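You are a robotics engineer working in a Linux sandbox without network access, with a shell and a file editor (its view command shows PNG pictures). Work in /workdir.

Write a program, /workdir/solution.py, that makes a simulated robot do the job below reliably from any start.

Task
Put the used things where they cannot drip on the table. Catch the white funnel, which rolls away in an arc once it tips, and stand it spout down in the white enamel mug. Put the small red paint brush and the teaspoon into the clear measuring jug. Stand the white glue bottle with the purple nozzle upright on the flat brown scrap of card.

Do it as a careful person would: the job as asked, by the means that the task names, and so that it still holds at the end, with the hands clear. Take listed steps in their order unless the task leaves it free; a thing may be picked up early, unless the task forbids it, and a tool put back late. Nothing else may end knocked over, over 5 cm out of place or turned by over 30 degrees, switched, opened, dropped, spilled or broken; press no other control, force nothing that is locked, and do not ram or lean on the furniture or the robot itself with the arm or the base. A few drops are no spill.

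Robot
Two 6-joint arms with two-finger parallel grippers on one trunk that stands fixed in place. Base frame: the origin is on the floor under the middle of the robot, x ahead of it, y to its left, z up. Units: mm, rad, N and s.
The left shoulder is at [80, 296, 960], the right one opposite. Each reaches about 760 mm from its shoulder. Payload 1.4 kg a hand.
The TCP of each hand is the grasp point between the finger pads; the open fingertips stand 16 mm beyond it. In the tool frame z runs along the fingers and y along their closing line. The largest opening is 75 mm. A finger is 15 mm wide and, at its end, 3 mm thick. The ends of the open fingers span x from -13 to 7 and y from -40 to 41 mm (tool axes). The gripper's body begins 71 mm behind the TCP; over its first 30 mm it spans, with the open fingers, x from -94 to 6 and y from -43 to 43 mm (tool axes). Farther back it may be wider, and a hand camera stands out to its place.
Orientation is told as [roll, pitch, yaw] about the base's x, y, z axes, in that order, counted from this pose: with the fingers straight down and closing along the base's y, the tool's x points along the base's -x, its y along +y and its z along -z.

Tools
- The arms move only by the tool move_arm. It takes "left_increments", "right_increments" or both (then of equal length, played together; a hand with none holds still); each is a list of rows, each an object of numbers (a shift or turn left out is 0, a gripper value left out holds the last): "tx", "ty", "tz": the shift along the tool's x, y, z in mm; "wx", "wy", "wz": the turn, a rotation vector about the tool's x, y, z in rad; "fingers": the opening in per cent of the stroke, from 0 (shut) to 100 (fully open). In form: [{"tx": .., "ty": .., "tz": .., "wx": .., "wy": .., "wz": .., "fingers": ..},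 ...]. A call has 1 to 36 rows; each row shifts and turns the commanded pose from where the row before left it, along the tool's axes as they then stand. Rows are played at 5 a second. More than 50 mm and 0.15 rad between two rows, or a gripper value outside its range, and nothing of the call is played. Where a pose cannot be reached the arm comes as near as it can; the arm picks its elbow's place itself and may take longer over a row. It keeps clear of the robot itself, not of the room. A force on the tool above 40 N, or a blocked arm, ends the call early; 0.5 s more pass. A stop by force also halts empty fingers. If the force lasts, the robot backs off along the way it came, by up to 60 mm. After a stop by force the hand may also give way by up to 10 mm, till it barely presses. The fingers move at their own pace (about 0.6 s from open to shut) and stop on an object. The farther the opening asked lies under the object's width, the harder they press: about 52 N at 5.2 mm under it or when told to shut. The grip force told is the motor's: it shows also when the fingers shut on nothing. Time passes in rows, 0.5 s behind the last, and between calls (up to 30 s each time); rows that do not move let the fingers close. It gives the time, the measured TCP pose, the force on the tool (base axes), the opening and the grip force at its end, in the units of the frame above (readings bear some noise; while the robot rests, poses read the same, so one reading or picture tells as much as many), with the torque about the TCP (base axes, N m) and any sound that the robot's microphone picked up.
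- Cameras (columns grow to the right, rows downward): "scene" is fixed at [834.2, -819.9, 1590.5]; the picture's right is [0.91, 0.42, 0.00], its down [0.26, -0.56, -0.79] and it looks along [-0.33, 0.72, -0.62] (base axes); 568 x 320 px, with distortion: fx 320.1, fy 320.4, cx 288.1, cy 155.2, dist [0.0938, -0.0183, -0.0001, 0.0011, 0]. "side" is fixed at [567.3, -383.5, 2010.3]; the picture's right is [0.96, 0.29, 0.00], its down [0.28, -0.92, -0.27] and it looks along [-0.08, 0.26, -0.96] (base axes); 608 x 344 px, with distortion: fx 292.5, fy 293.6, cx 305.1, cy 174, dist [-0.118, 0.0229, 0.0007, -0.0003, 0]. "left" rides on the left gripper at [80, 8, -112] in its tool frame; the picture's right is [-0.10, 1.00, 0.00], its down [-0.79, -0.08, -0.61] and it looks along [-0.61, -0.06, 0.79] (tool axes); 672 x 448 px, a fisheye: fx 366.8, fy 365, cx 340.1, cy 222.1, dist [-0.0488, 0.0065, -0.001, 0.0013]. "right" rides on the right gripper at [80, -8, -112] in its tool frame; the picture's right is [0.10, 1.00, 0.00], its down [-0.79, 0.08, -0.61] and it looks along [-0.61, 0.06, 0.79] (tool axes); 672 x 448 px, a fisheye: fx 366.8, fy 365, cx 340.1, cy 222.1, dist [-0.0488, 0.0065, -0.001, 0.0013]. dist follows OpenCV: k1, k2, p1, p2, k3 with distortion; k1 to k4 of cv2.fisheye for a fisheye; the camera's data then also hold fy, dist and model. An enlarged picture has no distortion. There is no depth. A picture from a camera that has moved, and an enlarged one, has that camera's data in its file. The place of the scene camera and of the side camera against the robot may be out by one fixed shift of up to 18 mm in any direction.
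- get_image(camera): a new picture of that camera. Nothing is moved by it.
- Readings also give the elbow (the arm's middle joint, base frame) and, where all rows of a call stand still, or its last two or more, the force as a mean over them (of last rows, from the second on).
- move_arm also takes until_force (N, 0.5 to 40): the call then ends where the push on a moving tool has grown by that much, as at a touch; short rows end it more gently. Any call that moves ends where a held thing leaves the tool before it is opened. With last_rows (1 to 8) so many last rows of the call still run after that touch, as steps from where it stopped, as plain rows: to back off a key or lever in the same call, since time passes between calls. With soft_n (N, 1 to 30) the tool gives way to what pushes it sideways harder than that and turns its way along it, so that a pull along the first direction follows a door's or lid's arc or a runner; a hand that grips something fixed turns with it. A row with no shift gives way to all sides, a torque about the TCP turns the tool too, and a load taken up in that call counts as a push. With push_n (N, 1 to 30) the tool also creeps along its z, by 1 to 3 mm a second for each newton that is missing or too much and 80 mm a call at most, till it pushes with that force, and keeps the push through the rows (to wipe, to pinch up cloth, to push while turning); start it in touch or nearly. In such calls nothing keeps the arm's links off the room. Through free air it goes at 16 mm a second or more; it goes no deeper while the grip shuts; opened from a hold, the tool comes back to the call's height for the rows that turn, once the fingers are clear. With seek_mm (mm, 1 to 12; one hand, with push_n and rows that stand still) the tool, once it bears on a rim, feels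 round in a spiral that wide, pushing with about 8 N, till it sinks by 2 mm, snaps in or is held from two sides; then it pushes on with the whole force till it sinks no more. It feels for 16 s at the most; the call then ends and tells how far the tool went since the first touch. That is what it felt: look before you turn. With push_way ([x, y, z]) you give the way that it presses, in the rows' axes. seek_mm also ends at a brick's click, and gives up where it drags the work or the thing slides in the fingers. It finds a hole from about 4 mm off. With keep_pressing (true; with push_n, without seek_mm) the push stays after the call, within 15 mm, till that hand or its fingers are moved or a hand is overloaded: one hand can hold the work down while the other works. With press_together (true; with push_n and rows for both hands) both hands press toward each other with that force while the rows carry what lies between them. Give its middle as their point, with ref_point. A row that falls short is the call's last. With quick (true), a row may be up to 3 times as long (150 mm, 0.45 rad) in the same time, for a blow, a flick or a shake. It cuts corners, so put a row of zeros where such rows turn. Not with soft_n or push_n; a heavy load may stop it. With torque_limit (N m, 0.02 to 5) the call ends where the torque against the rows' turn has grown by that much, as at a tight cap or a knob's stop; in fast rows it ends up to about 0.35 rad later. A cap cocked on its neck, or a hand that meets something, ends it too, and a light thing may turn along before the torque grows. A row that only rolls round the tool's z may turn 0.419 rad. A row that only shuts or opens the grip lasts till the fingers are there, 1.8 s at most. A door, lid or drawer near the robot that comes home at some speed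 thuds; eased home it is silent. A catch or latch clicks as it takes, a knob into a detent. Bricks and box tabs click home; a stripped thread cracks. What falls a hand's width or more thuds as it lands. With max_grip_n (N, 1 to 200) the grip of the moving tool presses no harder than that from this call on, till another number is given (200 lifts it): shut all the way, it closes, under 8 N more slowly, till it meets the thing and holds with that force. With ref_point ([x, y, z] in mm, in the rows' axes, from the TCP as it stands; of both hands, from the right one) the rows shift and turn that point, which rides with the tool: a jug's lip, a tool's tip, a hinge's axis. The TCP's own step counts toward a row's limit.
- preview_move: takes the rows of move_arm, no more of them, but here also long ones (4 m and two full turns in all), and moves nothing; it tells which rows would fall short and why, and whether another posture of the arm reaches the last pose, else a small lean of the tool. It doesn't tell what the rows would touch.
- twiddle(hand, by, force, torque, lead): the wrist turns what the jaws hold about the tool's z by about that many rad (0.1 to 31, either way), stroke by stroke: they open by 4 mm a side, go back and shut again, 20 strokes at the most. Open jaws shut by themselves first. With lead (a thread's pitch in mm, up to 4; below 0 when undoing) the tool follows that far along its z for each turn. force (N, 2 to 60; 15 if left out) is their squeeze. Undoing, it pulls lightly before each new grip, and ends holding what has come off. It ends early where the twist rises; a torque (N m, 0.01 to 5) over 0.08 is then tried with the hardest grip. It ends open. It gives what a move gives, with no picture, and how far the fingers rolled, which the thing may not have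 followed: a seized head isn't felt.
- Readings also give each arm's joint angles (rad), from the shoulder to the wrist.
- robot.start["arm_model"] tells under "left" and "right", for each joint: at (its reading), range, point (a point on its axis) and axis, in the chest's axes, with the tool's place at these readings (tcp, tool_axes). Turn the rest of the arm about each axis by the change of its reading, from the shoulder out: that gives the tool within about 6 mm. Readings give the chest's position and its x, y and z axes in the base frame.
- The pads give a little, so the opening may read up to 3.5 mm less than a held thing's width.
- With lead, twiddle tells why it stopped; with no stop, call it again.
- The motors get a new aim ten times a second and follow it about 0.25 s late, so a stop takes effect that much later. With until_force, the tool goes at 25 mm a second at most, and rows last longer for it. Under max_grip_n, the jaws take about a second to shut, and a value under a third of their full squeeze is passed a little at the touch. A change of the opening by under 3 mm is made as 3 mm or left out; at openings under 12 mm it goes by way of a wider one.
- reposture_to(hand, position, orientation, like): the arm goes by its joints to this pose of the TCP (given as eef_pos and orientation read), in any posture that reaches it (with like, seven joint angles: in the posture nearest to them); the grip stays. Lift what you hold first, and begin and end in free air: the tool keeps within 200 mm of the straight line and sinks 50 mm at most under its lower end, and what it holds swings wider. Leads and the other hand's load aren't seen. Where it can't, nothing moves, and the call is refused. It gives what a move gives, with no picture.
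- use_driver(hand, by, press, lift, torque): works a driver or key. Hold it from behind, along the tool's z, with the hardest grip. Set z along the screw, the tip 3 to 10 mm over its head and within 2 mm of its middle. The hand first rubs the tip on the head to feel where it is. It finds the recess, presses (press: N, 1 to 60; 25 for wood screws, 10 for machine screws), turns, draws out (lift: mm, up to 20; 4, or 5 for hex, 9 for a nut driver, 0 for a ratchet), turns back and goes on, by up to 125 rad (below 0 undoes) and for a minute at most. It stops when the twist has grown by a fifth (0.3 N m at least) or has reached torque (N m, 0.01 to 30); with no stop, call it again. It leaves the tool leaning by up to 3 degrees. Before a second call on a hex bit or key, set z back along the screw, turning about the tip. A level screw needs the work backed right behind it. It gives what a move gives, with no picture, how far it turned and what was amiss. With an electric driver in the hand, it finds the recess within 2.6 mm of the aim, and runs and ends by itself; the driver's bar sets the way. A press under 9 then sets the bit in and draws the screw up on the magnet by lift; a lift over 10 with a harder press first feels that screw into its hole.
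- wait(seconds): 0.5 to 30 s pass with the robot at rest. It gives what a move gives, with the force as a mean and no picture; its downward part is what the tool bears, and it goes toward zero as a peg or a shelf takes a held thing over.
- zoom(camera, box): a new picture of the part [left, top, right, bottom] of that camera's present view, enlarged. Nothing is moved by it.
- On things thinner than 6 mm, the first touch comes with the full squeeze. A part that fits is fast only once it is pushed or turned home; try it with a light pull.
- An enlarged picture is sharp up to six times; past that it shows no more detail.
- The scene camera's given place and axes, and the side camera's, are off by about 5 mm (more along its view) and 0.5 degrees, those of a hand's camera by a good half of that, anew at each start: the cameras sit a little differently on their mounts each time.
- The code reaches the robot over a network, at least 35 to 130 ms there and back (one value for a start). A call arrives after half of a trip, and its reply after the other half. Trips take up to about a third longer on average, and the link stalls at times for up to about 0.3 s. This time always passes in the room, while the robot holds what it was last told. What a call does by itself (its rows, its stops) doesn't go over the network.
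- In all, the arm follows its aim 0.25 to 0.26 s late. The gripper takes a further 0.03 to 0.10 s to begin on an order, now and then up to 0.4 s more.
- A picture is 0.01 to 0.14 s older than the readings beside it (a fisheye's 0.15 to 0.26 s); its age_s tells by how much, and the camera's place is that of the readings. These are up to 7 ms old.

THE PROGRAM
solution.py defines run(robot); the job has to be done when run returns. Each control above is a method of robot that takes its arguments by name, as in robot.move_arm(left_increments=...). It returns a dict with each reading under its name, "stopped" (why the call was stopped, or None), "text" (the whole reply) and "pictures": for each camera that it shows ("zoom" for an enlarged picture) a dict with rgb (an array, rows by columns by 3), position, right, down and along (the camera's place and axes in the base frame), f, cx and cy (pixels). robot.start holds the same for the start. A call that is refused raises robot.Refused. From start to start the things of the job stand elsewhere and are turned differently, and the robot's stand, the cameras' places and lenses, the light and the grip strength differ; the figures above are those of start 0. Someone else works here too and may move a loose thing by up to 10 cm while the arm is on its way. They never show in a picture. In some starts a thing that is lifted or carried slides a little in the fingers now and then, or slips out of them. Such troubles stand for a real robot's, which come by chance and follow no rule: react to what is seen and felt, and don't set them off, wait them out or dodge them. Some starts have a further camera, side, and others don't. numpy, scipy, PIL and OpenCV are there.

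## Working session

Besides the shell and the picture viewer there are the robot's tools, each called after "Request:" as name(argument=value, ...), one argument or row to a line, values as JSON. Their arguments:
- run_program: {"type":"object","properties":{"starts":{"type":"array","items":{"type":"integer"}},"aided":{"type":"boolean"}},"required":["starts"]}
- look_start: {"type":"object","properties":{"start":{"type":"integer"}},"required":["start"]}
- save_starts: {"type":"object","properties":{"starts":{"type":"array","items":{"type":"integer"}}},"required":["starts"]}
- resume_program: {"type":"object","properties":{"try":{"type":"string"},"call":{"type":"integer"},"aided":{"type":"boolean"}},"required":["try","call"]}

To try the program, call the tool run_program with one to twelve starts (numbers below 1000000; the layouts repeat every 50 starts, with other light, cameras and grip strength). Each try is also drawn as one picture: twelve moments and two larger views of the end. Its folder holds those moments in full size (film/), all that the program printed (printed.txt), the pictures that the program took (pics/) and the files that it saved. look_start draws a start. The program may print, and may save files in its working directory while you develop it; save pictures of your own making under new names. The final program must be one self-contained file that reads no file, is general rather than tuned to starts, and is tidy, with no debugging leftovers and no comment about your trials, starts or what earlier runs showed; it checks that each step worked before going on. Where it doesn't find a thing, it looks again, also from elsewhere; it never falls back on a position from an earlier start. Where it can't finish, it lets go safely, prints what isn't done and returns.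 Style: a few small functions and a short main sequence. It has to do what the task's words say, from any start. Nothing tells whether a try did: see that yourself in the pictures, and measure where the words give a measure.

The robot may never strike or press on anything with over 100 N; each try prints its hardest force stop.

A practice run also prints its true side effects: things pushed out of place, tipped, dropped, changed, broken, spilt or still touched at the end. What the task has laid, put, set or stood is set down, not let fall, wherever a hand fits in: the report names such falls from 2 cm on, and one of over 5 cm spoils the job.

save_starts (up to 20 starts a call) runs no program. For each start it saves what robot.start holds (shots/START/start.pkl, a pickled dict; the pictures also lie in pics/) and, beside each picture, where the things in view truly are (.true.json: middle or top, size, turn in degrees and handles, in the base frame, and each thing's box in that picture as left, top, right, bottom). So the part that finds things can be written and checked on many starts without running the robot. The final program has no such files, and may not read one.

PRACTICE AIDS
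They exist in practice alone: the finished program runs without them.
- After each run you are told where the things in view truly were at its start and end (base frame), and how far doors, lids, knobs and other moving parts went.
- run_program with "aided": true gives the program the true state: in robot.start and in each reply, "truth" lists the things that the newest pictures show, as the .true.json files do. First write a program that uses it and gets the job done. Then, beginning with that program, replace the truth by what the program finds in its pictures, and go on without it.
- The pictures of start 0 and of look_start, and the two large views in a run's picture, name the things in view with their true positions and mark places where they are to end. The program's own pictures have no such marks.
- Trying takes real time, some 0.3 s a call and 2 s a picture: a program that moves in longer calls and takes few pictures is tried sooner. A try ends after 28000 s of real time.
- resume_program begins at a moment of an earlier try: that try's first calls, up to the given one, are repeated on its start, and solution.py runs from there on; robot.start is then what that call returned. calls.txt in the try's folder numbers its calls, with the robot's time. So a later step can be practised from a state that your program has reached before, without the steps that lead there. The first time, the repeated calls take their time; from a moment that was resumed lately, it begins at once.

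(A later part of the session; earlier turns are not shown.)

```bash
cd /workdir && cat src/c_shapes.py src/c_sight.py
```

```text
# ---------------------------------------------------------------- shapes of the things

# Weights for the logs of red, green and blue that make a part stand out from the table.
WHITE, PALE, STEEL, RED, PURPLE, TAN, SHADE, GLINT = np.array([
    [-4, 3.5, 2.5], [-7, 3, 4], [-12, 3, 5], [7, -9, 3], [1, -4, 4], [-8, 12, 0.5], [-15, 5, 0], [-17, 0, 22]])


def marks(points, normals, colour, line=False):
    """Rows of point, outward normal, colour weights, and whether the part shows as a line instead of an edge."""
    return np.hstack([points, normals / norm(normals)[:, None], np.tile([*colour, line], (len(points), 1))])


def lathe(colour, *rows, pitch=5.0):
    """Marks on a body with oval sections, from rows of z, half sizes along x and y, and x of the middle."""
    rows = np.array([(*row, row[1], 0) if len(row) == 2 else (*row, 0)[:4] for row in rows], float)
    run = np.r_[0, np.cumsum(norm(np.diff(rows[:, :3], axis=0)))]
    fine = np.array([np.interp(np.arange(0, run[-1], 0.1), run, column) for column in rows.T]).T
    fine = gaussian_filter1d(fine, 5, axis=0, mode="nearest")
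    slope = np.gradient(fine, axis=0)
    bend = abs(np.gradient(np.unwrap(np.arctan2(slope[:, 0], slope[:, 2]))))
    index = np.unique(np.cumsum(norm(slope[:, :3]) / pitch + bend / 0.25).astype(int), return_index=True)[1]
    rings = []
    for (z, a, b, x), (dz, da, db, dx) in zip(fine[index], slope[index]):
        angle = np.linspace(0, 2 * np.pi, max(24, 4 * int(1.5 * max(a, b) / pitch)), endpoint=False)
        c, s = np.cos(angle), np.sin(angle)
        reach = np.hypot(a * c, b * s)
        rings.append(marks(vec(x + a * a * c / reach, b * b * s / reach, z),
                           vec(c * dz, s * dz, -(a * da * c * c + b * db * s * s) / reach - dx * c), colour))
    return np.vstack(rings)


def wire(colour, path, radius):
    """Marks on a wire along a path; one of no thickness shows as a line."""
    along = np.gradient(path, axis=0)
    first = np.cross(along, [0.3, 0.7, 0.65])
    first, second = (v / norm(v)[:, None] for v in (first, np.cross(along, first)))
    normals = np.vstack([np.cos(a) * first + np.sin(a) * second for a in np.arange(24) * np.pi / 12])
    return marks(np.tile(path, (24, 1)) + radius * normals, normals, colour, radius == 0)


def arc(radius, z, start=-np.pi, end=np.pi, beak=0):
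    angle = np.arange(start, end, 5 / radius)
    radius = radius + beak * np.exp(-((angle - np.pi) / 0.3) ** 2)
    return vec(radius * np.cos(angle), radius * np.sin(angle), z)


def strap(*corners):
    """A path in the x-z plane."""
    run = np.r_[0, np.cumsum(norm(np.diff(corners, axis=0)))]
    x, z = (np.interp(np.arange(0, run[-1], 5), run, column) for column in np.transpose(corners))
    return vec(x, 0, z)


def moved(pose, part):
    return np.hstack([apply(pose, part[:, :3]), part[:, 3:6] @ pose[:3, :3].T, part[:, 6:]])


def thinned(points, pitch):
    return points[np.unique(np.round(points[:, :3] / pitch), axis=0, return_index=True)[1]]


# Each thing's z is its long axis, pointing up when it stands; handles and the funnel's tab point along x.
FLAT = turn("y", -np.pi / 2)
PARTS = {
    "funnel": [lathe(WHITE, (0, 4), (0, 6.5), (52, 8.8), (116, 56), (117, 57.5), (125, 57.5), (125, 54)),
               moved(shift(z=124) @ inv(FLAT), lathe(WHITE, (59, 1, 11), (73, 1, 11), (77, 1, 7), (77, 0.5, 1)))],
    "mug": [lathe(WHITE, (0, 36), (0, 39), (4, 41), (74, 42)), lathe(PALE, (76, 44), (79, 44), (80, 43), (80, 40)),
            wire(WHITE, strap((43, 25), (57, 28), (67, 38), (70, 48), (67, 58), (57, 68), (43, 71)), 6)],
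    "jug": [lathe(SHADE, (5, 50), (140, 59.5)), wire(GLINT, arc(47, 3), 0), wire(GLINT, arc(58, 144, -2.6, 2.6), 0),
            np.vstack([wire(GLINT, arc(58, 144, 2.6, 3.7, 13), 0),
                       wire(GLINT, strap((62, 131), (75, 131), (86, 127), (94, 117), (97, 100), (95, 35)), 8)])],
    "bottle": [lathe(PURPLE, (132, 14.5), (149, 14.5), (151, 7.5), (175, 3.5), (175, 1)),
               lathe(PALE, (0, 28, 16), (0, 31, 19), (4, 34, 22), (100, 34, 22), (128, 15, 14), (131, 13))],
    "brush": [lathe(STEEL, (1, 1, 2), (1, 5, 20), (40, 7, 21), (73, 7, 21)),
              lathe(RED, (80, 6.5, 20), (106, 5.5, 9), (122, 5.5, 9), (152, 5.5, 12.5), (168, 4.5, 11.5), (178, 1, 2))],
    "spoon": [lathe(STEEL, (0, 1, 2, 2), (8, 4, 10.5), (24, 6.5, 15, -1), (38, 5, 10.5), (46, 2, 3.5, 3),
                    (62, 1.7, 2.3, 4.5), (100, 1.7, 3.8, -1), (132, 1.7, 4.8, -5), (140, 1, 2, -5.5), pitch=4)],
    "card": [lathe(TAN, (0, 0.5, 1), (0, 1, 39), (118, 1, 39), (118, 0.5, 1))],
}
MARKS = {name: np.vstack(parts) for name, parts in PARTS.items()}
SHAPES = {name: thinned(rows[:, :3], 4) for name, rows in MARKS.items()}
# The ways a thing can rest on the table, each with the height at which its section is easiest to spot.
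RESTS = {"funnel": [(shift(z=125) @ turn("x", np.pi), 4), (shift(55, 0, 5.5) @ turn("y", -1.155), 30)],
         "bottle": [(shift(), 140), (shift(88, 0, 21) @ FLAT @ turn("z", np.pi / 2), 21)],
         "brush": [(shift(88, 0, 6.5) @ FLAT, 6)], "spoon": [(shift(70, 0, 7) @ FLAT, 6)],
         "mug": [(shift(), 78)], "jug": [(shift(), 147)], "card": [(shift(59, 0, 2) @ FLAT, 2)]}


# ---------------------------------------------------------------- fitting and finding things

Fit = namedtuple("Fit", "match pose")
SURE, SEEN = 0.5, 0.38  # matches that need no second thought, and that count as found at all
STEP = 0.75
ACROSS = np.arange(-28, 29) * STEP  # where the colours are sampled across an outline


def logs(view):
    return np.log(view.rgb + np.float32(14))


def outline(name, pose, view, rows):
    """The marks that the view shows on the thing's outline, in the base frame."""
    rows = moved(pose, rows)
    rays = rows[:, :3] - view.pose[:3, 3]
    rays /= norm(rays)[:, None]
    facing = (rays * rows[:, 3:6]).sum(1)
    rows[:, 3:6] -= facing[:, None] * rays
    rows = rows[np.argsort(abs(facing))[:np.count_nonzero(abs(facing) < 0.15)]]
    pixels, depth = view.project(rows[:, :3])
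    rows = rows[sample(view.clear, *pixels.T[:, None])[0] * (depth > 30) > np.maximum(depth, 0)] if len(rows) else rows
    if not len(rows):
        return rows
    pixels, depth = view.project(rows[:, :3] + 4.5 * rows[:, 3:6])
    size = np.median(depth) / view.lens[0, 0]
    apart = cKDTree(view.project(apply(pose, SHAPES[name]))[0]).query(pixels)[0] * size
    outer = np.nonzero((apart > 3.3) | (rows[:, 9] > 0))[0]
    return rows[outer[np.unique(np.c_[pixels * size / 4, rows[:, 9]].round()[outer], axis=0, return_index=True)[1]]]


def responses(name, pose, views, rows=None):
    """Marks on the outlines, their weights, and how much like an outline the pictures look across each."""
    found = [(np.zeros((0, 10)), np.zeros(0), np.zeros((0, len(ACROSS))))]
    for view in views:
        if not view.shows(apply(pose, SHAPES[name][::25])):
            continue
        own = outline(name, pose, view, MARKS[name] if rows is None else rows)
        if len(own):
            pixels, depth = view.project(own[:, None, :3] + ACROSS[:, None] * own[:, None, 3:6])
            u, v = np.moveaxis(pixels, -1, 0)
            tone = np.einsum("nsc,nc->ns", sample(view.cue(logs), u, v), own[:, 6:9])
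            sharp = view.lens[0, 0] / np.median(depth)
            sigma = max(0.8, 1 / sharp) / STEP
            answer = np.where(own[:, 9:] > 0, -2 * sigma ** 2 * gaussian_filter1d(tone, sigma, order=2),
                              -2.5 * sigma * gaussian_filter1d(tone, sigma, order=1))
            seen = minimum_filter1d(sample(view.clear, u, v) > depth, 7)
            found.append((own, seen[:, len(ACROSS) // 2] * np.clip(sharp, 0.4, 2), answer / (1 + abs(answer)) * seen))
    return [np.concatenate(column) for column in zip(*found)]


def fit(name, pose, views, frame, doubt, blurs=(4, 2, 0.7)):
    """Move a pose in a frame's axes, as far as doubt allows, till its outlines fit the views."""
    total, doubt = np.zeros(6), np.array(doubt, float)
    for width in blurs:
        now = frame @ from_six(total)
        own, weight, answer = responses(name, now @ inv(frame) @ pose, views)
        if weight.sum() < 5:
            return Fit(0.0, pose)
        own, table = moved(inv(now), own), gaussian_filter1d(np.maximum(answer, -0.1), width / STEP) * np.sqrt(1 + width)
        lever, table = np.hstack([own[:, 3:6], np.cross(own[:, :3], own[:, 3:6])]) / STEP, table.astype(np.float32)

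        def merit(x):
            u = x @ lever.T + len(ACROSS) // 2
            found = sample(table, u, np.broadcast_to(np.arange(len(own)), u.shape)) @ weight / (weight.sum() + 20)
            return found - 0.006 * (((x + total) / (doubt + 1e-9)) ** 2).sum(1)

        sigma = doubt * min(1, 3 * width / doubt[:3].max())
        total += evolve(merit, RNG.normal(size=(150, 6)) * sigma * np.linspace(0, 1.3, 150)[:, None], sigma / 3, 7, 60, 8)[0]
    pose = frame @ from_six(total) @ inv(frame) @ pose
    return Fit(match(name, pose, views), pose)


def match(name, pose, views, rows=None):
    """How well the pictures show a thing's outline at a pose, from 0 to 1."""
    _, weight, answer = responses(name, pose, views, rows)
    return answer[:, abs(ACROSS) < 1.6].max(1) @ weight / (weight.sum() + 10)


def middle(name, pose):
    return apply(pose, SHAPES[name]).mean(0)


def best(fits):
    return max(fits, key=lambda found: found[0])


def upright(pose):
    return abs(pose[2, 2]) > 0.97


def fit_resting(name, pose, views):
    for doubt in (9, 3):
        spin = 0 if upright(pose) and name != "bottle" else doubt / 45
        found = fit(name, pose, views, shift(*middle(name, pose)), (doubt, doubt, 0, 0, 0, spin))
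        pose = found.pose
    return found


def best_spin(name, pose, views):
    """An upright thing turned so that its last part, the one that isn't round, fits best."""
    poses = pose @ turn("z", np.arange(36) * np.pi / 18)
    scores = [match(name, spun, views, PARTS[name][-1]) for spun in poses]
    return poses[gaussian_filter1d(scores, 0.7, mode="wrap").argmax()]


def relief(views, colour, z):
    """The views' common picture of the level plane at height z: what stands out there in a colour."""
    total, weights = np.zeros(PLAN_SIZE[::-1], np.float32), 1
    for view in views:
        weight = view.weight(z)
        if weight.any():
            tone = view.plan(view.cue(logs) @ colour.astype(np.float32), z)
            detail = band(np.maximum(tone, np.median(tone[weight > 0]) - 1), weight, 1, 12)
            total, weights = total + weight * detail / (1.5 + abs(detail)), weights + weight
    return total / weights


def stencil(rows):
    """A filter that answers to these marks of a level section, centred on the origin."""
    image = np.zeros((141, 141), np.float32)
    for offset, edge, line in ((-2.5, 1, -1), (0, 0, 2), (2.5, -1, -1)):
        place = np.round((rows[:, :2] + offset * (1 + rows[:, 9:]) * rows[:, 3:5]) / CELL).astype(int) + 70
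        np.add.at(image, tuple(place.T), np.where(rows[:, 9] > 0, line, edge))
    return blur(image, 1)


def seeds(name, rest, height, views, free, count=3):
    """Likely poses of a thing that rests in one way on the free cells; each quarter of its section has to show."""
    rows = moved(rest, MARKS[name])
    rows = thinned(rows[(abs(rows[:, 2] - height) < 6) & (abs(rows[:, 5]) < 0.35)] * [1, 1, 0, *[1] * 7], 3)
    quarter = 2 * (rows[:, 0] > np.median(rows[:, 0])) + (rows[:, 1] > 0)
    colours, tint = np.unique(rows[:, 6:9], axis=0, return_inverse=True)
    images = [relief(views, colour, TABLE + height) for colour in colours]

    def answer(yaw, part):
        return sum(cv2.filter2D(images[k], -1, stencil(moved(turn("z", yaw), rows[part & (tint == k)])))
                   for k in np.unique(tint[part])) / part.sum()

    yaws = np.arange(1 if upright(rest) else 48) * np.pi / 24
    scores = np.array([np.min([answer(yaw, quarter == k) for k in range(4)], 0) for yaw in yaws])
    peaks = np.where(free, scores.max(0), -1)
    for _ in range(count):
        row, column = np.unravel_index(peaks.argmax(), peaks.shape)
        cv2.circle(peaks, (int(column), int(row)), 20, -1, -1)
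        pose = on_table(*cells_to_points(row, column, 0)[:2], yaws[scores[:, row, column].argmax()]) @ rest
        yield best_spin(name, fit_resting(name, pose, views).pose, views) if upright(pose) else pose


def search(name, views, free):
    """The best fit of a thing anywhere on the free cells of the table."""
    found = Fit(0.0, None)
    for rest, height in RESTS[name]:
        if found.match < SURE:
            found = best([found] + [fit_resting(name, pose, views) for pose in seeds(name, rest, height, views, free)])
    return found


def built_up(views):
    """Cells taken by large things that stand along the back of the table."""
    covered = (sum(view.weight() * (0.55 - view.plan(view.cue(wood))) for view in views) > 0).astype(np.uint8)
    covered = cv2.morphologyEx(cv2.morphologyEx(covered, cv2.MORPH_CLOSE, disc(9)), cv2.MORPH_OPEN, disc(25))
    labels = cv2.connectedComponents(covered)[1]
    behind = np.isin(labels, labels[-30:][covered[-30:] > 0]).astype(np.uint8)
    return cv2.erode(cv2.dilate(behind, disc(75)), disc(55)) > 0
```

```bash
cd /workdir && cat src/d_motion.py src/e_cell.py
```

```text
# ---------------------------------------------------------------- moving

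ROBOT_BODY = np.vstack([lattice((0, 150), (-220, 220), (900, 900), 20), lattice((-30, 50), (-40, 40), (900, 1700), 25)])


def between(a, b, share):
    """Poses on the straight way from a to b."""
    return a @ from_six(np.multiply.outer(share, to_six(inv(a) @ b)))


class Arm:
    """One arm with its calibration, its commanded pose and what it holds."""

    def __init__(self, robot, hand):
        self.robot, self.hand, self.reply = robot, hand, robot.start
        self.command = read_pose(robot.start, hand)
        self.offset, self.trim = np.zeros(6), shift()
        self.mount = self.given_mount = inv(self.command) @ picture_pose(robot.start["pictures"][hand])
        self.thing = self.hold = self.grip = None  # the held thing, the tool's pose in its frame, the kind of grip

    def read_joints(self):
        return inverse(self.hand, read_pose(self.reply, self.hand))

    def joints(self):
        return self.read_joints() + self.offset

    def aimed_joints(self):
        return inverse(self.hand, self.command) + self.offset

    def pose(self):
        return self.trim @ forward(self.hand, self.joints())

    def width(self):
        return self.reply[self.hand + "_grip_width"]

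    def balls(self, q=None, opening=None):
        return arm_balls(self.hand, self.joints() if q is None else q, self.width() if opening is None else opening)

    def send(self, rows):
        self.reply = self.robot.move_arm(**{self.hand + "_increments": rows})
        stopped = self.reply["stopped"] or next((key for key in self.reply if "out of reach" in key), None)
        if stopped:
            self.command = read_pose(self.reply, self.hand)
            raise Trouble(f"the {self.hand} arm stopped: {stopped}")

    def play(self, way, speed):
        """Follow way(share), which gives joint angles, with a soft start and end."""
        for count in range(3, 400):
            share = np.linspace(0, 1, count + 1)
            poses = forward(self.hand, way(share ** 2 * (3 - 2 * share)) - self.offset)
            poses[0] = self.command
            steps = to_six(inv(poses[:-1]) @ poses[1:])
            if norm(steps[1:, :3]).max() < speed / 5 and norm(steps[1:, 3:]).max() < min(0.13, speed / 1400):
                break
        rows = [dict(zip(("tx", "ty", "tz", "wx", "wy", "wz"), step.tolist())) for step in steps]
        for first in range(0, count, 36):
            self.command = poses[min(first + 36, count)]
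            self.send(rows[first:first + 36])

    def swing(self, goal, speed=200):
        """Move by the joints, keeping up what the command leads by to bear a load."""
        start, self.trim = self.aimed_joints(), shift()
        goal = np.clip(goal + (start - self.joints()) * (self.thing == "bottle"), JOINT_LOW, JOINT_HIGH)
        self.play(lambda share: start + np.outer(share, goal - start), speed)

    def slide(self, aim, speed=60):
        """Move the commanded pose on a straight line, to that of these joint angles."""
        start, goal = forward(self.hand, np.array([self.aimed_joints(), aim]))
        self.play(lambda share: np.clip(inverse(self.hand, between(start, goal, share)), JOINT_LOW, JOINT_HIGH), speed)

    def solve(self, pose):
        return inverse(self.hand, inv(self.trim) @ pose)

    def reach(self, goal, speed=60, nudges=4):
        """Slide to a pose, then take out the error that friction and load leave."""
        error = np.inf
        for _ in range(1 + nudges):
            self.slide(self.aimed_joints() + self.solve(goal) - self.joints(), speed)
            before, error = error, gap(self.pose(), goal)
            if error < 1.7:
                return
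            if error > max(12, 0.85 * before):
                self.slide(self.joints())
                raise Trouble(f"something is in the way of the {self.hand} arm")

    def fingers(self, opening):
        self.send([{"fingers": float(np.clip(opening / 0.75, 0, 100))}])

    def holding(self):
        return self.grip.width[0] < self.width() < self.grip.width[1]


class Space:
    """Free space for one arm among a cloud of obstacle points."""

    def __init__(self, arm, cloud, opening=None):
        self.arm, self.tree, self.opening = arm, cKDTree(np.vstack([cloud, ROBOT_BODY]), 32), opening
        self.load = apply(inv(arm.hold), thinned(SHAPES[arm.thing], 11)) if arm.thing else np.zeros((0, 3))

    def gaps(self, centres, radii, limit=45):
        return np.minimum(self.tree.query(centres, distance_upper_bound=limit + np.max(radii))[0] - radii, limit)

    def hand_room(self, q, touching=0, limit=45):
        """Least gap of the arm from obstacles and table; so many of its first balls may touch the table."""
        centres, radii = self.arm.balls(q, self.opening)
        centres, radii = centres[..., :-2, :], radii[:-2]
        gaps = [self.gaps(centres[..., part, :], radii[part], limit).min(-1) for part in (radii < 12, radii >= 12)]
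        return np.min(gaps + [(centres[..., 2] - TABLE - radii)[..., touching:].min(-1)], 0)

    def room(self, q):
        """Least gap of the arm and of what it holds."""
        load = apply(forward(self.arm.hand, q), self.load)
        return np.minimum(self.hand_room(q), np.minimum(self.gaps(load, 2), load[..., 2] - TABLE).min(-1, initial=99))

    def route(self, goal):
        """Joint waypoints from where the arm is to goal; only near these two may the way be tight."""
        start = self.arm.joints()
        ends = np.array([start, goal])
        tight = self.room(ends) - 4

        def clear(a, b):
            q = np.linspace(a, b, int(abs(b - a).max() / 0.035) + 3)
            least = np.minimum(need, (tight + need * norm(q[:, None] - ends)).min(1))
            return (self.room(q[2::4]) >= least[2::4]).all() and (self.room(q) >= least).all()

        for need, spread in ((35, 0.25), (25, 0.45), (12, 0.6)):
            if clear(start, goal):
                return [goal]
            vias = start + RNG.uniform(-0.1, 1.1, (300, 1)) * (goal - start) + RNG.normal(size=(300, 6)) * spread
            vias = vias[(joint_room(vias) > 0.05) & (self.room(vias) > need + 5)]
            firsts, lasts = [], []
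            for via in vias[np.argsort(norm(vias - start) + norm(vias - goal))[:60]]:
                out, home = clear(start, via), clear(goal, via)
                if out and home:
                    return [via, goal]
                firsts, lasts = firsts + [via] * int(out), lasts + [via] * int(home)
            for a, b in product(firsts[:8], lasts[:8]):
                if clear(a, b):
                    return [a, b, goal]
        raise Trouble(f"no clear way for the {self.arm.hand} arm")


# ---------------------------------------------------------------- the work cell

PARKED = np.array([-0.25, -0.75, 1.85, 1.2, 0, 0])  # joint angles of the right arm; the left mirrors them
SURVEY = np.array([[0.67, 0.15, 1.27, 1.41, -0.45, -1.88], [-0.24, 0.49, 0.72, 1.4, 0.34, -1.83],
                   [0.37, 0.1, 1.1, 1.44, -0.12, 0.38], [-0.19, 0.21, 1.33, 0.93, 0.41, 1.87],
                   [-0.56, 0.52, 0.93, 1.09, 0.67, 1.85]])
UNSEEN = np.vstack([lattice((330, 660), (-700, 700), (1055, 1055), 20), lattice((660, 660), (-700, 700), (1055, 1260), 20)])
WORK_AREA = lattice((340, 800), (-620, 560), (TABLE, TABLE + 140), 35)
HOME = {"funnel": "mug", "brush": "jug", "spoon": "jug", "bottle": "card"}


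def mirrored(hand, q):
    return q * np.where([True, False, False, False, True, True], -SIDE[hand], 1)


class Cell:
    """The arms, the cameras and what is known about the things on the table."""

    def __init__(self, robot):
        self.robot = robot
        self.arms = {hand: Arm(robot, hand) for hand in SIDE}
        self.fixed = {name: picture_pose(robot.start["pictures"][name])
                      for name in ("side", "scene") if name in robot.start["pictures"]}
        self.chart, self.built, self.fixtures = None, None, UNSEEN
        self.things, self.done, self.laid = {}, set(), dict.fromkeys(HOME, 0)

    def other(self, arm):
        return self.arms["left" if arm.hand == "right" else "right"]

    def where(self, name):
        holder = next((arm for arm in self.arms.values() if arm.thing == name), None)
        return holder.pose() @ inv(holder.hold) if holder else self.things[name]

    def cloud(self, arm, carried=None):
        """Obstacle points for an arm: as things are, or as they will be once it carries a thing alone."""
        other = self.other(arm)
        centres, radii = other.balls(mirrored(other.hand, PARKED) if carried else None)
        skin = (centres[:, None] + radii[:, None, None] * BALL).reshape(-1, 3)
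        things = np.vstack([self.fixtures] + [apply(self.where(name), SHAPES[name])
                                              for name in self.things if name not in (carried, arm.thing, "card")])
        floors = [norm(things - self.things[name][:3, 3]) < 50 for name in ("mug", "jug") if name in self.things]
        return np.vstack([things[~(np.any(floors, 0) & (things[:, 2] < TABLE + 8) & (carried is not None))], skin])

    def travel(self, arm, goal):
        for q in Space(arm, self.cloud(arm)).route(goal):
            arm.swing(q)

    def park(self, arm):
        if abs(arm.joints() - mirrored(arm.hand, PARKED)).max() > 0.2:
            self.travel(arm, mirrored(arm.hand, PARKED))

    def masked(self, view):
        for arm in self.arms.values():
            centres, radii = arm.balls()
            if view.camera == arm.hand:
                own = hand_balls(arm.width())
                own = own[own[:, 2] > -100]
                view.hide(apply(view.pose @ inv(arm.mount), own[:, :3]), own[:, 3] + 2.5)
            else:
                view.hide(centres, radii + 7)
        return view

    def hand_view(self, arm):
        arm.reply = self.robot.wait(seconds=0.5)
        view = View(self.robot.get_image(camera=arm.hand)["pictures"][arm.hand], arm.hand, arm.pose() @ arm.mount)
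        view.joints = arm.read_joints()
        return self.masked(view)

    def fixed_views(self, points):
        """Enlarged pictures from the fixed cameras that together show the points."""
        views = []
        for name, pose in self.fixed.items():
            picture = self.robot.start["pictures"][name]
            full, local = np.array(picture["rgb"].shape[1::-1]), apply(inv(pose), points)
            pixels = cv2.projectPoints(local, np.zeros(3), np.zeros(3), lens_matrix(picture),
                                       np.array(picture.get("dist", np.zeros(5)), float))[0][:, 0]
            pixels = pixels[((pixels > 0) & (pixels < full)).all(1) & (norm(local[:, :2]) < 1.4 * local[:, 2])]
            if not len(pixels):
                continue
            size = full / np.clip(np.median(norm(local)) / picture["f"] / 1.15, 1.5, 5)
            low, span = pixels.min(0), np.ptp(pixels, axis=0) + 1
            counts = np.ceil(span / size / 0.97)
            for tile in np.unique((pixels - low) // (span / counts), axis=0):
                corner = np.clip(low + (tile + 0.5) * span / counts - size / 2, 0, full - size)
                zoom = self.robot.zoom(camera=name, box=np.r_[corner, corner + size].tolist())["pictures"]["zoom"]
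                views.append(self.masked(View(zoom, name, pose)))
        return views

    def look(self, points=WORK_AREA):
        """New views from all cameras, the hands' first. A hand view that fits the chart trims its arm."""
        views = [self.hand_view(arm) for arm in self.arms.values()]
        for arm, view in zip(self.arms.values(), views):
            before = view.pose
            view.charted = register([view], self.chart, (5, 0.015), 600)
            arm.trim = view.pose @ inv(before) @ arm.trim
        return views + self.fixed_views(points)

    def raise_arms(self):
        for arm in self.arms.values():
            pose = arm.pose()
            arm.slide(arm.solve(shift(z=max(1015 - pose[2, 3], 0)) @ pose), 150)
            arm.swing(np.r_[arm.joints()[0], PARKED[1:]])
            arm.swing(mirrored(arm.hand, PARKED))

    def tour(self):
        """Hand views from all over the table."""
        views = []
        for arm in self.arms.values():
            for q in SURVEY:
                self.travel(arm, mirrored(arm.hand, q))
                views.append(self.hand_view(arm))
            self.park(arm)
        return views

    def calibrate(self, fixed, views):
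        """Bring all cameras and both arms into agreement on the wood grain, as one fixed camera sees it."""
        main, *others = self.fixed
        for doubt, tries in (((10, 0.05), 4000), ((3, 0.008), 200), (None, 0)):
            self.chart = grain_map([view for view in fixed if view.camera == main])[0]
            if not tries:
                break
            sightings = [view for view in views if register([view], self.chart, doubt, tries)]
            if any(sum(view.camera == hand for view in sightings) < 2 for hand in SIDE):
                raise Trouble("the hand cameras could not be calibrated")
            self.fixed[main] = calibrate(self.arms, sightings, self.fixed[main], (doubt[0], 0.008 if tries > 200 else 0.002))
            for view in fixed + views:
                arm = self.arms.get(view.camera)
                view.pose = forward(arm.hand, view.joints + arm.offset) @ arm.mount if arm else self.fixed[view.camera]
        for name in others:
            tiles = [view for view in fixed if view.camera == name]
            if tiles and register(tiles, self.chart, (8, 0.01), 600):
                self.fixed[name] = tiles[0].pose

    def survey(self):
        """Look over the table from all sides, calibrate at the first time, and find what isn't in its place yet."""
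        fixed, views = self.fixed_views(WORK_AREA), self.tour()
        if self.built is None:
            self.calibrate(fixed, views)
            self.built = built_up(fixed + views)
        for view in views:
            register([view], self.chart, (3, 0.008), 200)
        for name in self.loose():
            self.locate(name, fixed + views)
        rows, columns = np.nonzero(self.built[::6, ::6] & ~(cv2.erode(self.built.astype(np.uint8), disc(15))[::6, ::6] > 0))
        self.fixtures = np.vstack([cells_to_points(6 * rows, 6 * columns, z) for z in np.arange(TABLE, TABLE + 370, 10)])

    def loose(self):
        """The things that are still to be moved or to take something up."""
        open_jobs = [name for name in HOME if name not in self.done]
        return [name for name in PARTS if name in open_jobs or any(HOME[job] == name for job in open_jobs)]

    def free_cells(self, name):
        """Where on the table the middle of a thing could be."""
        taken = self.built.astype(np.uint8)
        for other in set(self.things) - {name, "card"}:
            points = apply(self.things[other], SHAPES[other])
            cells = (points[points[:, 2] < TABLE + 40, 1::-1] - [AREA[2], AREA[0]]) / CELL
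            if len(cells):
                cv2.fillConvexPoly(taken, cv2.convexHull(cells.astype(np.int32)), 1)
        taken[:20] = taken[-40:] = 1
        return cv2.dilate(taken, disc(17)) == 0

    def locate(self, name, views):
        """Find a thing on the table: where it was, or else anywhere. What stands in it moves along."""
        old = self.things.get(name)
        found = Fit(0.0, None) if old is None else fit_resting(name, old, views)
        if found.match < SURE:
            other = search(name, views, self.free_cells(name))
            found = other if other.match > found.match + 0.03 else found
        if found.match < SEEN:
            raise Trouble(f"the {name} is not to be seen")
        if old is not None and upright(found.pose) and gap(found.pose, old) > 8:
            found = fit_resting(name, best_spin(name, found.pose, views), views)
        self.things[name] = found.pose
        for content in self.done:
            if HOME[content] == name:
                self.things[content] = found.pose @ inv(old) @ self.things[content]
```

```bash
cd /workdir && cat src/g_plans.py src/h_skills.py dev/hooks.py
```

```text
# ---------------------------------------------------------------- grips, goals and plans

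BACK = shift(z=-55)  # from a grip to where the approach begins and the retreat ends
LIFT = shift(-12, 0, 50)
FINGER_BALLS = 24
ANY = (-np.pi, np.pi)

# hold: the tool's pose in the thing's frame; down and above: the thing's poses in the goal's frame
Plan = namedtuple("Plan", "merit arm name grip goal hold down above")


class Family:
    """Poses with their costs, made from parameters that lie between limits."""

    def __init__(self, make, *limits, **facts):
        self.make, (self.low, self.high) = make, np.reshape(limits, (-1, 2)).T
        self.__dict__.update(facts)

    def __call__(self, shares):
        return self.make(*(self.low + np.clip(shares, 0, 1) * (self.high - self.low)).T)


def across(height, azimuth, lean, flip):
    """A pinch across the thing's axis; at lean 0 the fingers point down that axis."""
    return shift(z=height) @ turn("z", azimuth) @ turn("y", lean) @ DOWN @ turn("z", np.pi * (flip > 0))


def by_handle(height, side, lean, flip):
    return across(height, side, lean, flip), 30 * abs(side) + 3 * abs(lean - 1.4)


def by_spout(height, azimuth, lean, flip):
    return across(height, azimuth, lean, flip), 3 * abs(lean - 2.1)


def by_rim(azimuth, swing, flip):
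    wall = turn("z", azimuth) @ shift(52.5, 0, 113) @ turn("y", 0.45) @ turn("x", swing)
    return wall @ DOWN @ turn("z", np.pi / 2 * np.sign(flip)), 8 * abs(swing)


def by_body(height, lean, flip):
    return across(height, 0, lean, flip), 0.1 * height - 8


def by_cap(azimuth, lean, flip):
    return across(141, azimuth, lean, flip), 6


SPOUT = Family(by_spout, (24, 30), ANY, (1.6, 2.7), (-1, 1), opening=60, width=(7, 21))
RIM = Family(by_rim, (0.7, 5.6), (-0.6, 0.6), (-1, 1), opening=42, width=(1.5, 14))
GRIPS = {
    "funnel": [RIM, SPOUT],
    "brush": [Family(by_handle, (146, 152), (-0.45, 0.45), (1.0, 2.2), (-1, 1), opening=55, width=(10, 29))],
    "spoon": [Family(by_handle, (112, 122), (-0.45, 0.45), (1.0, 2.2), (-1, 1), opening=32, width=(1.5, 12))],
    "bottle": [Family(by_body, (75, 94), (-1.6, 1.6), (-1, 1), opening=75, width=(32, 48)),
               Family(by_cap, ANY, (0.5, 1.6), (-1, 1), opening=70, width=(22, 34))],
}


def stood(x, y, z, azimuth, lean, spin):
    return shift(x, y, z) @ turn("z", azimuth) @ turn("y", lean) @ turn("z", spin)


def in_mug(azimuth, lean, spin):
    return stood(0, 0, 7, azimuth, lean, spin), 0


def in_jug(x, y, z, azimuth, lean, spin):
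    return stood(x, y, z, azimuth, lean, spin), 0.5 * (z - 8)


def on_card(x, y, spin):
    return inv(RESTS["card"][0][0]) @ stood(x, y, 3, 0, 0, spin), 0.15 * abs(x) + 0.6 * abs(y)


GOALS = {"mug": Family(in_mug, ANY, (0, 0.06), ANY, base="mug", rise=92, sway=0.7),
         "jug": Family(in_jug, (-36, 36), (-36, 36), (8, 30), ANY, (0, 0.6), ANY, base="jug", rise=158, sway=0.5),
         "card": Family(on_card, (-24, 24), (-14, 14), ANY, base="card", rise=60, sway=0.1)}


def offered(taker):
    """The funnel in the air between the arms, its mouth toward the taker."""
    def make(x, y, z, azimuth, lean, spin):
        side = SIDE[taker.hand]
        return stood(x, side * y, z, side * azimuth, lean, spin), 8 * abs(azimuth - 2.3) + 8 * abs(lean - 1.4)
    return Family(make, (440, 520), (-70, 10), (1080, 1180), (1.9, 2.6), (1.0, 1.8), ANY, base=None, rise=0, sway=0)


def handy(name, taker):
    """On the table before the taker, with the thing's x axis crosswise if it lies, lengthwise if it stands."""
    def make(x, y, yaw, way):
        dx, dy, way = x - 60, y - 300 * SIDE[taker.hand], (way > 0) * (len(RESTS[name]) - 1)
        askew = abs(np.cos(yaw - np.arctan2(dy, dx) + np.pi / 2 * (name == "bottle"))) * (name != "funnel")
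        rests = np.array([rest for rest, _ in RESTS[name]])
        return on_table(x, y, yaw) @ shift(z=1) @ rests[way], 30 * askew + 0.15 * abs(np.hypot(dx, dy) - 430) + 25 * way
    return Family(make, (430, 560), (-450, 450), ANY, (-1, 1), base=None, rise=50, sway=0)


def frame(cell, goal):
    return cell.things[goal.base] if goal.base else shift()


def above_table(tool):
    """Draw tool poses back till the fingertips are no lower than the table."""
    tips = apply(tool, vec([7, 7, -8, -8], [6, -6, 6, -6], 16))[..., 2].min(-1)
    return tool @ shift(z=-np.minimum(np.maximum(TABLE - tips, 0) / np.maximum(-tool[..., 2, 2], 0.3), 16))


def raised(arm, thing, rise, sway):
    """A thing's poses lifted, and leant about its origin toward the arm."""
    x, y, z = thing[:, :3, 3].T
    pivot = shift(x, y, z) @ turn("z", np.arctan2(y - 300 * SIDE[arm.hand], x - 60))
    return shift(z=rise) @ pivot @ turn("y", -sway) @ inv(pivot) @ thing


def safety(space, tool, hover, load=None):
    """How much room, in mm, the arm has at these tool poses, behind them and on the way up to hover."""
    way = between(tool, hover, np.linspace(0, 1, 4))
    q = inverse(space.arm.hand, np.concatenate([way, [tool @ BACK]]))
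    room = np.minimum(100 * joint_room(q).min(0), 16)
    good = room > 2
    room[good] = np.minimum(room[good], space.hand_room(q[:, good], FINGER_BALLS, 14).min(0) + 2)
    if load is not None:
        good = room > 2
        room[good] = np.minimum(room[good], 1.5 * space.gaps(apply(way[:, good], load[good]), 1, 11).min((0, 2)))
    return room - 30 * (~good)


def plan(cell, arm, name, grip, goal):
    """The best way to take a thing, unless it is held already, and to bring it to a goal. No way has merit -inf."""
    pose, base, count, points = cell.where(name), frame(cell, goal), len(grip.low), thinned(SHAPES[name], 11)
    here, there = Space(arm, cell.cloud(arm), grip.opening), Space(arm, cell.cloud(arm, name), grip.opening)

    def weigh(x):
        (hold, cost), (down, extra) = grip(x[:, :count]), goal(x[:, count:-1])
        room, sway = np.full((2, len(x)), 16.0), np.clip(x[:, -1], 0, 1) * goal.sway
        if arm.thing:
            hold, cost = np.array([arm.hold] * len(x)), 0
        else:
            tool = above_table(pose @ hold)
            hold, room[0] = inv(pose) @ tool, safety(here, tool, LIFT @ tool)
        above, good = raised(arm, base @ down, goal.rise, sway), room[0] > 2
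        room[1] = -200
        room[1, good] = safety(there, (base @ down @ hold)[good], (above @ hold)[good], apply(inv(hold[good]), points))
        merit = (room + 5 * np.minimum(room - 5, 0)).sum(0) - cost - extra - 5 * sway
        return merit, room.min(0), hold, down, inv(base) @ above

    x = evolve(lambda x: weigh(x)[0], RNG.uniform(size=(2000, count + len(goal.low) + 1)), 0.16, 10, 200)[0]
    merit, room, *poses = (column[0] for column in weigh(x[None]))
    return Plan(merit if room > 3 else -np.inf, arm, name, grip, goal, *poses)


def choose(cell, name):
    """A plan that brings a thing to its place; else one that hands it over, or lays it where it is easier to take."""
    near = cell.arms["left" if cell.things[HOME[name]][1, 3] > 0 else "right"]
    ways = list(product(cell.arms.values(), GRIPS[name]))
    stages = [[(arm, grip, GOALS[HOME[name]]) for arm, grip in ways],
              [(cell.other(near), SPOUT, offered(near))] * (name == "funnel"),
              [(arm, grip, handy(name, cell.other(near) if name == "funnel" else near)) for arm, grip in ways]]
    plans = []
    for stage, options in enumerate(stages):
        plans += [plan(cell, arm, name, grip, goal) for arm, grip, goal in options]
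        enough = -15 * cell.laid[name] if stage < 2 else -np.inf
        if best(plans).merit > enough:
            return best(plans)
    raise Trouble(f"no way to take the {name}")


# ---------------------------------------------------------------- steps

IN_HAND = (7, 2, 7, 0.03, 0.15, 0.03)  # how far a thing may be from where it was gripped, in tool axes
LEANS = {"funnel": [(-10, 0.3)], "brush": [(-36, 0.57), (-10, 0.42), (20, 0.22)], "spoon": [(-40, 0.72), (-5, 0.42)]}


def around(*poses):
    return np.vstack([pose[:3, 3] + 120 * BALL for pose in poses])


def check_hold(cell, arm, views):
    """See that the thing is still held, and how it now sits between the fingers."""
    if not arm.holding():
        raise Trouble(f"the {arm.thing} is no longer held")
    tool, found = arm.pose(), Fit(-1, None)
    for pivot in (0, 0.3, -0.3, 0.6, -0.6, 0.9, -0.9, 1.2, -1.2):
        if found.match < SURE:
            other = fit(arm.thing, tool @ turn("y", pivot) @ inv(arm.hold), views, tool, IN_HAND)
            found = best([found, other._replace(match=other.match - 0.06 * (pivot != 0))])
    if found.match > 0.25:
        arm.hold = inv(found.pose) @ tool


def sight(cell, arm, name):
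    """Where a thing is that the arm is about to take, as its own camera sees it."""
    views, giver = cell.look(around(cell.where(name))), cell.other(arm)
    if giver.thing:
        check_hold(cell, giver, views)
    else:
        cell.locate(name, views)
    own, pose = next(view for view in views if view.camera == arm.hand), cell.where(name)
    found = fit(name, pose, [own], shift(*middle(name, pose)), (4, 4, 3, 0, 0, 0))
    if not own.charted and found.match > SEEN:
        arm.trim = pose @ inv(found.pose) @ arm.trim
    return pose


def take(cell, job):
    """Approach the thing in two stages with a look after each, and close the fingers on it."""
    arm, planned = job.arm, cell.where(job.name) @ job.hold
    arm.fingers(job.grip.opening)
    cell.travel(arm, inverse(arm.hand, planned @ BACK))
    arm.grip = job.grip
    for short, speed, nudges in ((22, 60, 1), (0, 30, 4)):
        pose = sight(cell, arm, job.name)
        tool = above_table(pose @ job.hold)
        if gap(tool, planned) > 15:
            raise Trouble(f"the {job.name} has moved")
        arm.reach(tool @ shift(z=-short), speed, nudges)
    arm.fingers(0)
    if not arm.holding():
        raise Trouble(f"the fingers missed the {job.name}")
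    hold = inv(pose) @ arm.pose()
    arm.thing, arm.hold = job.name, hold @ shift(y=(inv(hold) @ job.hold)[1, 3])


def lift(cell, arm):
    arm.reach(LIFT @ arm.pose(), 60, 1)
    check_hold(cell, arm, cell.look(around(arm.pose())))


def check_way(cell, job, pose):
    """Look at the held thing and its goal. Returns the tool pose that now brings it to a pose in the goal's frame."""
    views = cell.look(around(job.arm.pose(), frame(cell, job.goal) @ job.down))
    check_hold(cell, job.arm, views)
    if job.goal.base:
        cell.locate(job.goal.base, views)
    return frame(cell, job.goal) @ pose @ job.arm.hold


def carry(cell, arm, goal):
    """Bring the held thing above a goal, anew whenever the goal or the hold turns out to have changed."""
    for _ in range(4):
        job = plan(cell, arm, arm.thing, arm.grip, goal)
        if job.merit == -np.inf:
            raise Trouble(f"no way to bring the {arm.thing} to its goal")
        planned = frame(cell, goal) @ job.above @ job.hold
        cell.travel(arm, inverse(arm.hand, planned))
        arm.reach(planned, 60, 1)
        tool = check_way(cell, job, job.above)
        if gap(tool, planned) < 12:
            arm.reach(tool, 60, 1)
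            return job
    raise Trouble(f"the {arm.thing} does not keep still")


def let_go(arm):
    """Open the fingers and draw back along them."""
    grip, arm.grip, arm.thing = arm.grip, None, None
    arm.fingers(grip.opening)
    arm.slide(arm.solve(arm.pose() @ BACK))


def set_down(cell, job):
    """Lower the thing, look once more, rest its weight and let go."""
    arm, near = job.arm, between(job.down, job.above, 20 / job.goal.rise)
    arm.reach(frame(cell, job.goal) @ near @ arm.hold, 60, 1)
    planned = frame(cell, job.goal) @ job.down @ arm.hold
    tool = check_way(cell, job, job.down)
    if gap(tool, planned) > 25:
        arm.reach(frame(cell, job.goal) @ job.above @ job.hold, 60, 1)
        raise Trouble(f"the {job.name} or its goal has moved")
    arm.reach(shift(z=3) @ tool, 30, 2)
    arm.slide(arm.solve(shift(z=-3) @ tool), 30)
    cell.things[job.name] = frame(cell, job.goal) @ job.down
    let_go(arm)


def hand_over(cell, giver, goal):
    """The other arm takes the offered funnel by its rim."""
    taker = cell.other(giver)
    job = plan(cell, taker, giver.thing, RIM, goal)
    if job.merit == -np.inf:
        raise Trouble(f"no way to hand the {job.name} over")
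    take(cell, job)
    let_go(giver)
    cell.park(giver)
    check_hold(cell, taker, cell.look(around(taker.pose())))
    return taker


def in_place(cell, name):
    """Whether a thing that was let go at its goal is seen there. If not, it is looked for on the table."""
    home = cell.things[HOME[name]]
    views = cell.look(around(home))
    if name == "bottle":
        cell.locate(name, views)
        foot = (RESTS["card"][0][0] @ inv(home) @ cell.things[name])[:2, 3]
        return upright(cell.things[name]) and (abs(foot) < (45, 28)).all()
    poses = [home @ turn("z", azimuth) @ stood(x, 0, 5, 0, lean, 0)
             for azimuth in np.arange(12) * np.pi / 6 for x, lean in LEANS[name]]
    found = best(fit(name, pose, views, pose @ shift(z=80), (9, 9, 4, 0.12, 0.12, 0.4)) for pose in poses)
    if found.match < SURE:
        stray = search(name, cell.look(), cell.free_cells(name))
        if stray.match > max(found.match, 0.45):
            cell.things[name] = stray.pose
            return False
    cell.things[name] = found.pose
    return found.match > 0.2


def deliver(cell, name):
    """One go at a thing: to its place, or to where it is easier to take."""
    job, goal = choose(cell, name), GOALS[HOME[name]]
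    take(cell, job)
    lift(cell, job.arm)
    job = carry(cell, job.arm, job.goal)
    if not job.goal.rise:
        job = carry(cell, hand_over(cell, job.arm, goal), goal)
    set_down(cell, job)
    cell.park(job.arm)
    if job.goal is not goal:
        cell.laid[name] += 1
    elif in_place(cell, name):
        cell.done.add(name)


def recover(cell):
    """Get both hands empty and out of the way; what is still held is laid on the table first."""
    for arm in sorted(cell.arms.values(), key=lambda arm: arm.thing is not None):
        if arm.thing and arm.holding():
            set_down(cell, carry(cell, arm, handy(arm.thing, arm)))
        if arm.grip:
            let_go(arm)
        cell.park(arm)


def update(cell):
    """Find the things again: from where the arms are parked, else from all sides."""
    try:
        if cell.fixtures is UNSEEN:
            return cell.survey()
        views = cell.look()
        for name in cell.loose():
            cell.locate(name, views)
    except Trouble:
        cell.survey()


def run(robot):
    cell = Cell(robot)
    cell.raise_arms()
    for name in HOME:
        for _ in range(7):
            try:
                recover(cell)
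                update(cell)
                deliver(cell, name)
            except Trouble as trouble:
                print(trouble)
            if name in cell.done:
                break
    recover(cell)
    for name in HOME:
        if name not in cell.done:
            print(f"Not done: the {name} is not in its place.")

# ================= development hooks (not part of the final program)
import pickle as _pk, time as _tm, traceback as _tb
_LOGF=open('log.txt','w'); _N=[0]; _CELL=[None]; _TRUTH={}; _T0=_tm.time()
_NAMES={'funnel':'funnel','mug':'enamel mug','jug':'measuring jug','bottle':'glue bottle','brush':'paint brush','spoon':'teaspoon','card':'scrap card'}
def _fmt(x):
    if isinstance(x,np.ndarray): return '['+' '.join('%.1f'%v if abs(v)<100 else '%.0f'%v for v in x.ravel())+']'
    if isinstance(x,float): return '%.2f'%x
    return str(x)
def LOG(*a):
    c=_CELL[0]; t=max(x.reply['t'] for x in c.arms.values()) if c else 0
    print('%4.0f %4.0f'%(t,_tm.time()-_T0),*map(_fmt,a),file=_LOGF,flush=True)
def _centre(name,pose):
    p=SHAPES[name]; return apply(pose,((p.min(0)+p.max(0))/2)[None])[0]
def _vs(name,pose):
    t=_TRUTH.get(_NAMES[name])
    if not t: return ''
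    return 'err '+_fmt(_centre(name,pose)-np.array(t['centre']))+' true tilt %s yaw %s low %.0f'%(t['tilt'],t['yaw'],t['foot_top_z'][0]-880)
class _Robot:
    def __init__(s,r): s._r=r; s.start=r.start; s.Refused=r.Refused
    def __getattr__(s,k):
        f=getattr(s._r,k)
        def g(**kw):
            r=f(**kw); t=r.get('truth') if k in('zoom','get_image') else None
            if t: _TRUTH.update({x['name']:x for x in (t['things'] if isinstance(t,dict) else t)})
            if k=='move_arm':
                for key in r:
                    if 'sound' in key or 'heard' in key: LOG('   SOUND',key,r[key])
            return r
        return g
def _dump(views,tag):
    c=_CELL[0]; _N[0]+=1
    vs=[{**{k:v for k,v in x.__dict__.items() if k not in('cues','rgb','clear')},'jpg':cv2.imencode('.jpg',x.rgb,[1,96,cv2.IMWRITE_JPEG_SAMPLING_FACTOR,cv2.IMWRITE_JPEG_SAMPLING_FACTOR_444])[1],'png':cv2.imencode('.png',np.clip(x.clear,0,FAR).astype(np.uint16))[1]} for x in views]
    _pk.dump(dict(tag=tag,views=vs,truth=dict(_TRUTH),things=dict(c.things),done=set(c.done),built=None if c.built is None else np.packbits(c.built),arms={h:dict(pose=a.pose(),joints=a.joints(),offset=a.offset,mount=a.mount,thing=a.thing,hold=a.hold,width=a.width()) for h,a in c.arms.items()}),open('look%03d.pkl'%_N[0],'wb'))
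def _wrap(owner,key,after=None,before=None):
    f=getattr(owner,key) if isinstance(owner,type) else owner[key]
    def g(*a,**k):
        m=before(*a,**k) if before else None
        try: r=f(*a,**k)
        except Trouble as e:
            if not getattr(e,'told',0): LOG('!! TROUBLE in',key,':',e); e.told=1
            raise
        if after: after(m,r,*a,**k)
        return r
    if isinstance(owner,type): setattr(owner,key,g)
    else: owner[key]=g
_G=globals()
_wrap(Cell,'__init__',lambda m,r,c,robot:_CELL.__setitem__(0,c))
def _a_look(m,r,c,*a):
    tag=[f.name for f in _tb.extract_stack() if f.name not in('g','_a_look','<lambda>')][-2:]
    _dump(r,tag); LOG('  look',_N[0],*tag,len(r),*[('%s %s'%(h[0],_fmt(x.pose()[:3,3]-forward(h,x.joints())[:3,3])) if v.charted else h[0]+' --') for (h,x),v in zip(c.arms.items(),r)])
_wrap(Cell,'look',_a_look,lambda *a:_TRUTH.clear())
def _a_built(m,r,views): _dump(views,['survey']); LOG('survey dumped',_N[0],len(views))
_wrap(_G,'built_up',_a_built)
_LAST=[]
_wrap(_G,'fit_resting',lambda m,r,*a:_LAST.append(r))
def _b_loc(c,n,v): _LAST.clear(); return c.things.get(n)
def _a_loc(old,r,c,n,v):
    ms=[f.match for f in _LAST if f.pose is c.things[n]]; far=[f.match for f in _LAST if norm(middle(n,f.pose)-middle(n,c.things[n]))>25]
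    LOG('   locate',n,float(ms[0]),'first %.2f false %.2f'%(_LAST[0].match,max(far,default=0)) if len(_LAST)>1 else '','moved %.1f'%norm(middle(n,old)-middle(n,c.things[n])) if old is not None else middle(n,c.things[n]),_vs(n,c.things[n]))
_wrap(Cell,'locate',_a_loc,_b_loc)
_FITS=[]
_wrap(_G,'fit',lambda m,r,*a,**k:_FITS.append(r))
def _b_hold(c,a,v): _FITS.clear(); return a.hold
def _a_hold(old,r,c,a,v):
    d=to_six(inv(a.hold)@old); LOG('   hold',a.thing,'w',float(a.width()),'m',' '.join('%.2f'%f.match for f in _FITS),'change',d[:3],np.degrees(d[3:]),_vs(a.thing,c.where(a.thing)),'est tilt %.0f'%np.degrees(np.arccos(c.where(a.thing)[2,2])))
_wrap(_G,'check_hold',_a_hold,_b_hold)
_wrap(_G,'sight',lambda m,r,c,a,n:LOG('   own view',float(_FITS[-1].match),middle(n,_FITS[-1].pose)-middle(n,r)))
def _a_plan(m,r,c,*a):
    if r.merit>-np.inf: LOG(' plan',r.name,r.arm.hand,r.grip.make.__name__,r.goal.base or r.goal.rise,float(r.merit),'tool z',(c.where(r.name)@r.hold)[:3,2],(frame(c,r.goal)@r.down@r.hold)[:3,2],'down',(frame(c,r.goal)@r.down)[:3,3],(frame(c,r.goal)@r.down)[:3,2])
_wrap(_G,'plan',_a_plan)
_wrap(Arm,'reach',lambda m,r,a,goal,*x:LOG('    reach',a.hand[0],goal[:3,3]-a.pose()[:3,3],'gap %.1f'%gap(goal,a.pose()),'bias',np.degrees(a.aimed_joints()-a.joints())))
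_wrap(Arm,'fingers',lambda m,r,a,o:LOG('    fingers',a.hand[0],o,float(a.width())))
_wrap(Arm,'send'); _wrap(Space,'route',lambda m,r,*a:LOG('    route',len(r)))
for _k in ('take','lift','carry','set_down','hand_over','let_go','deliver','choose'):
    _wrap(_G,_k,None,lambda *a,_k=_k:LOG(_k.upper(),*[x for x in a if isinstance(x,str)],*[(x.arm.hand,x.grip.make.__name__,x.goal.base) for x in a if isinstance(x,Plan)]))
def _a_in(m,r,c,n): LOG('IN_PLACE',n,r,'best %.2f'%max([f.match for f in _FITS if f.pose is c.things[n]] or [0]),_vs(n,c.things[n]),'est tilt %.0f'%np.degrees(np.arccos(c.things[n][2,2])))
_wrap(_G,'in_place',_a_in,lambda *a:_FITS.clear())
_run=run
def run(robot):
    try: _run(_Robot(robot))
    except BaseException: LOG(_tb.format_exc()); raise
    LOG('END')
```

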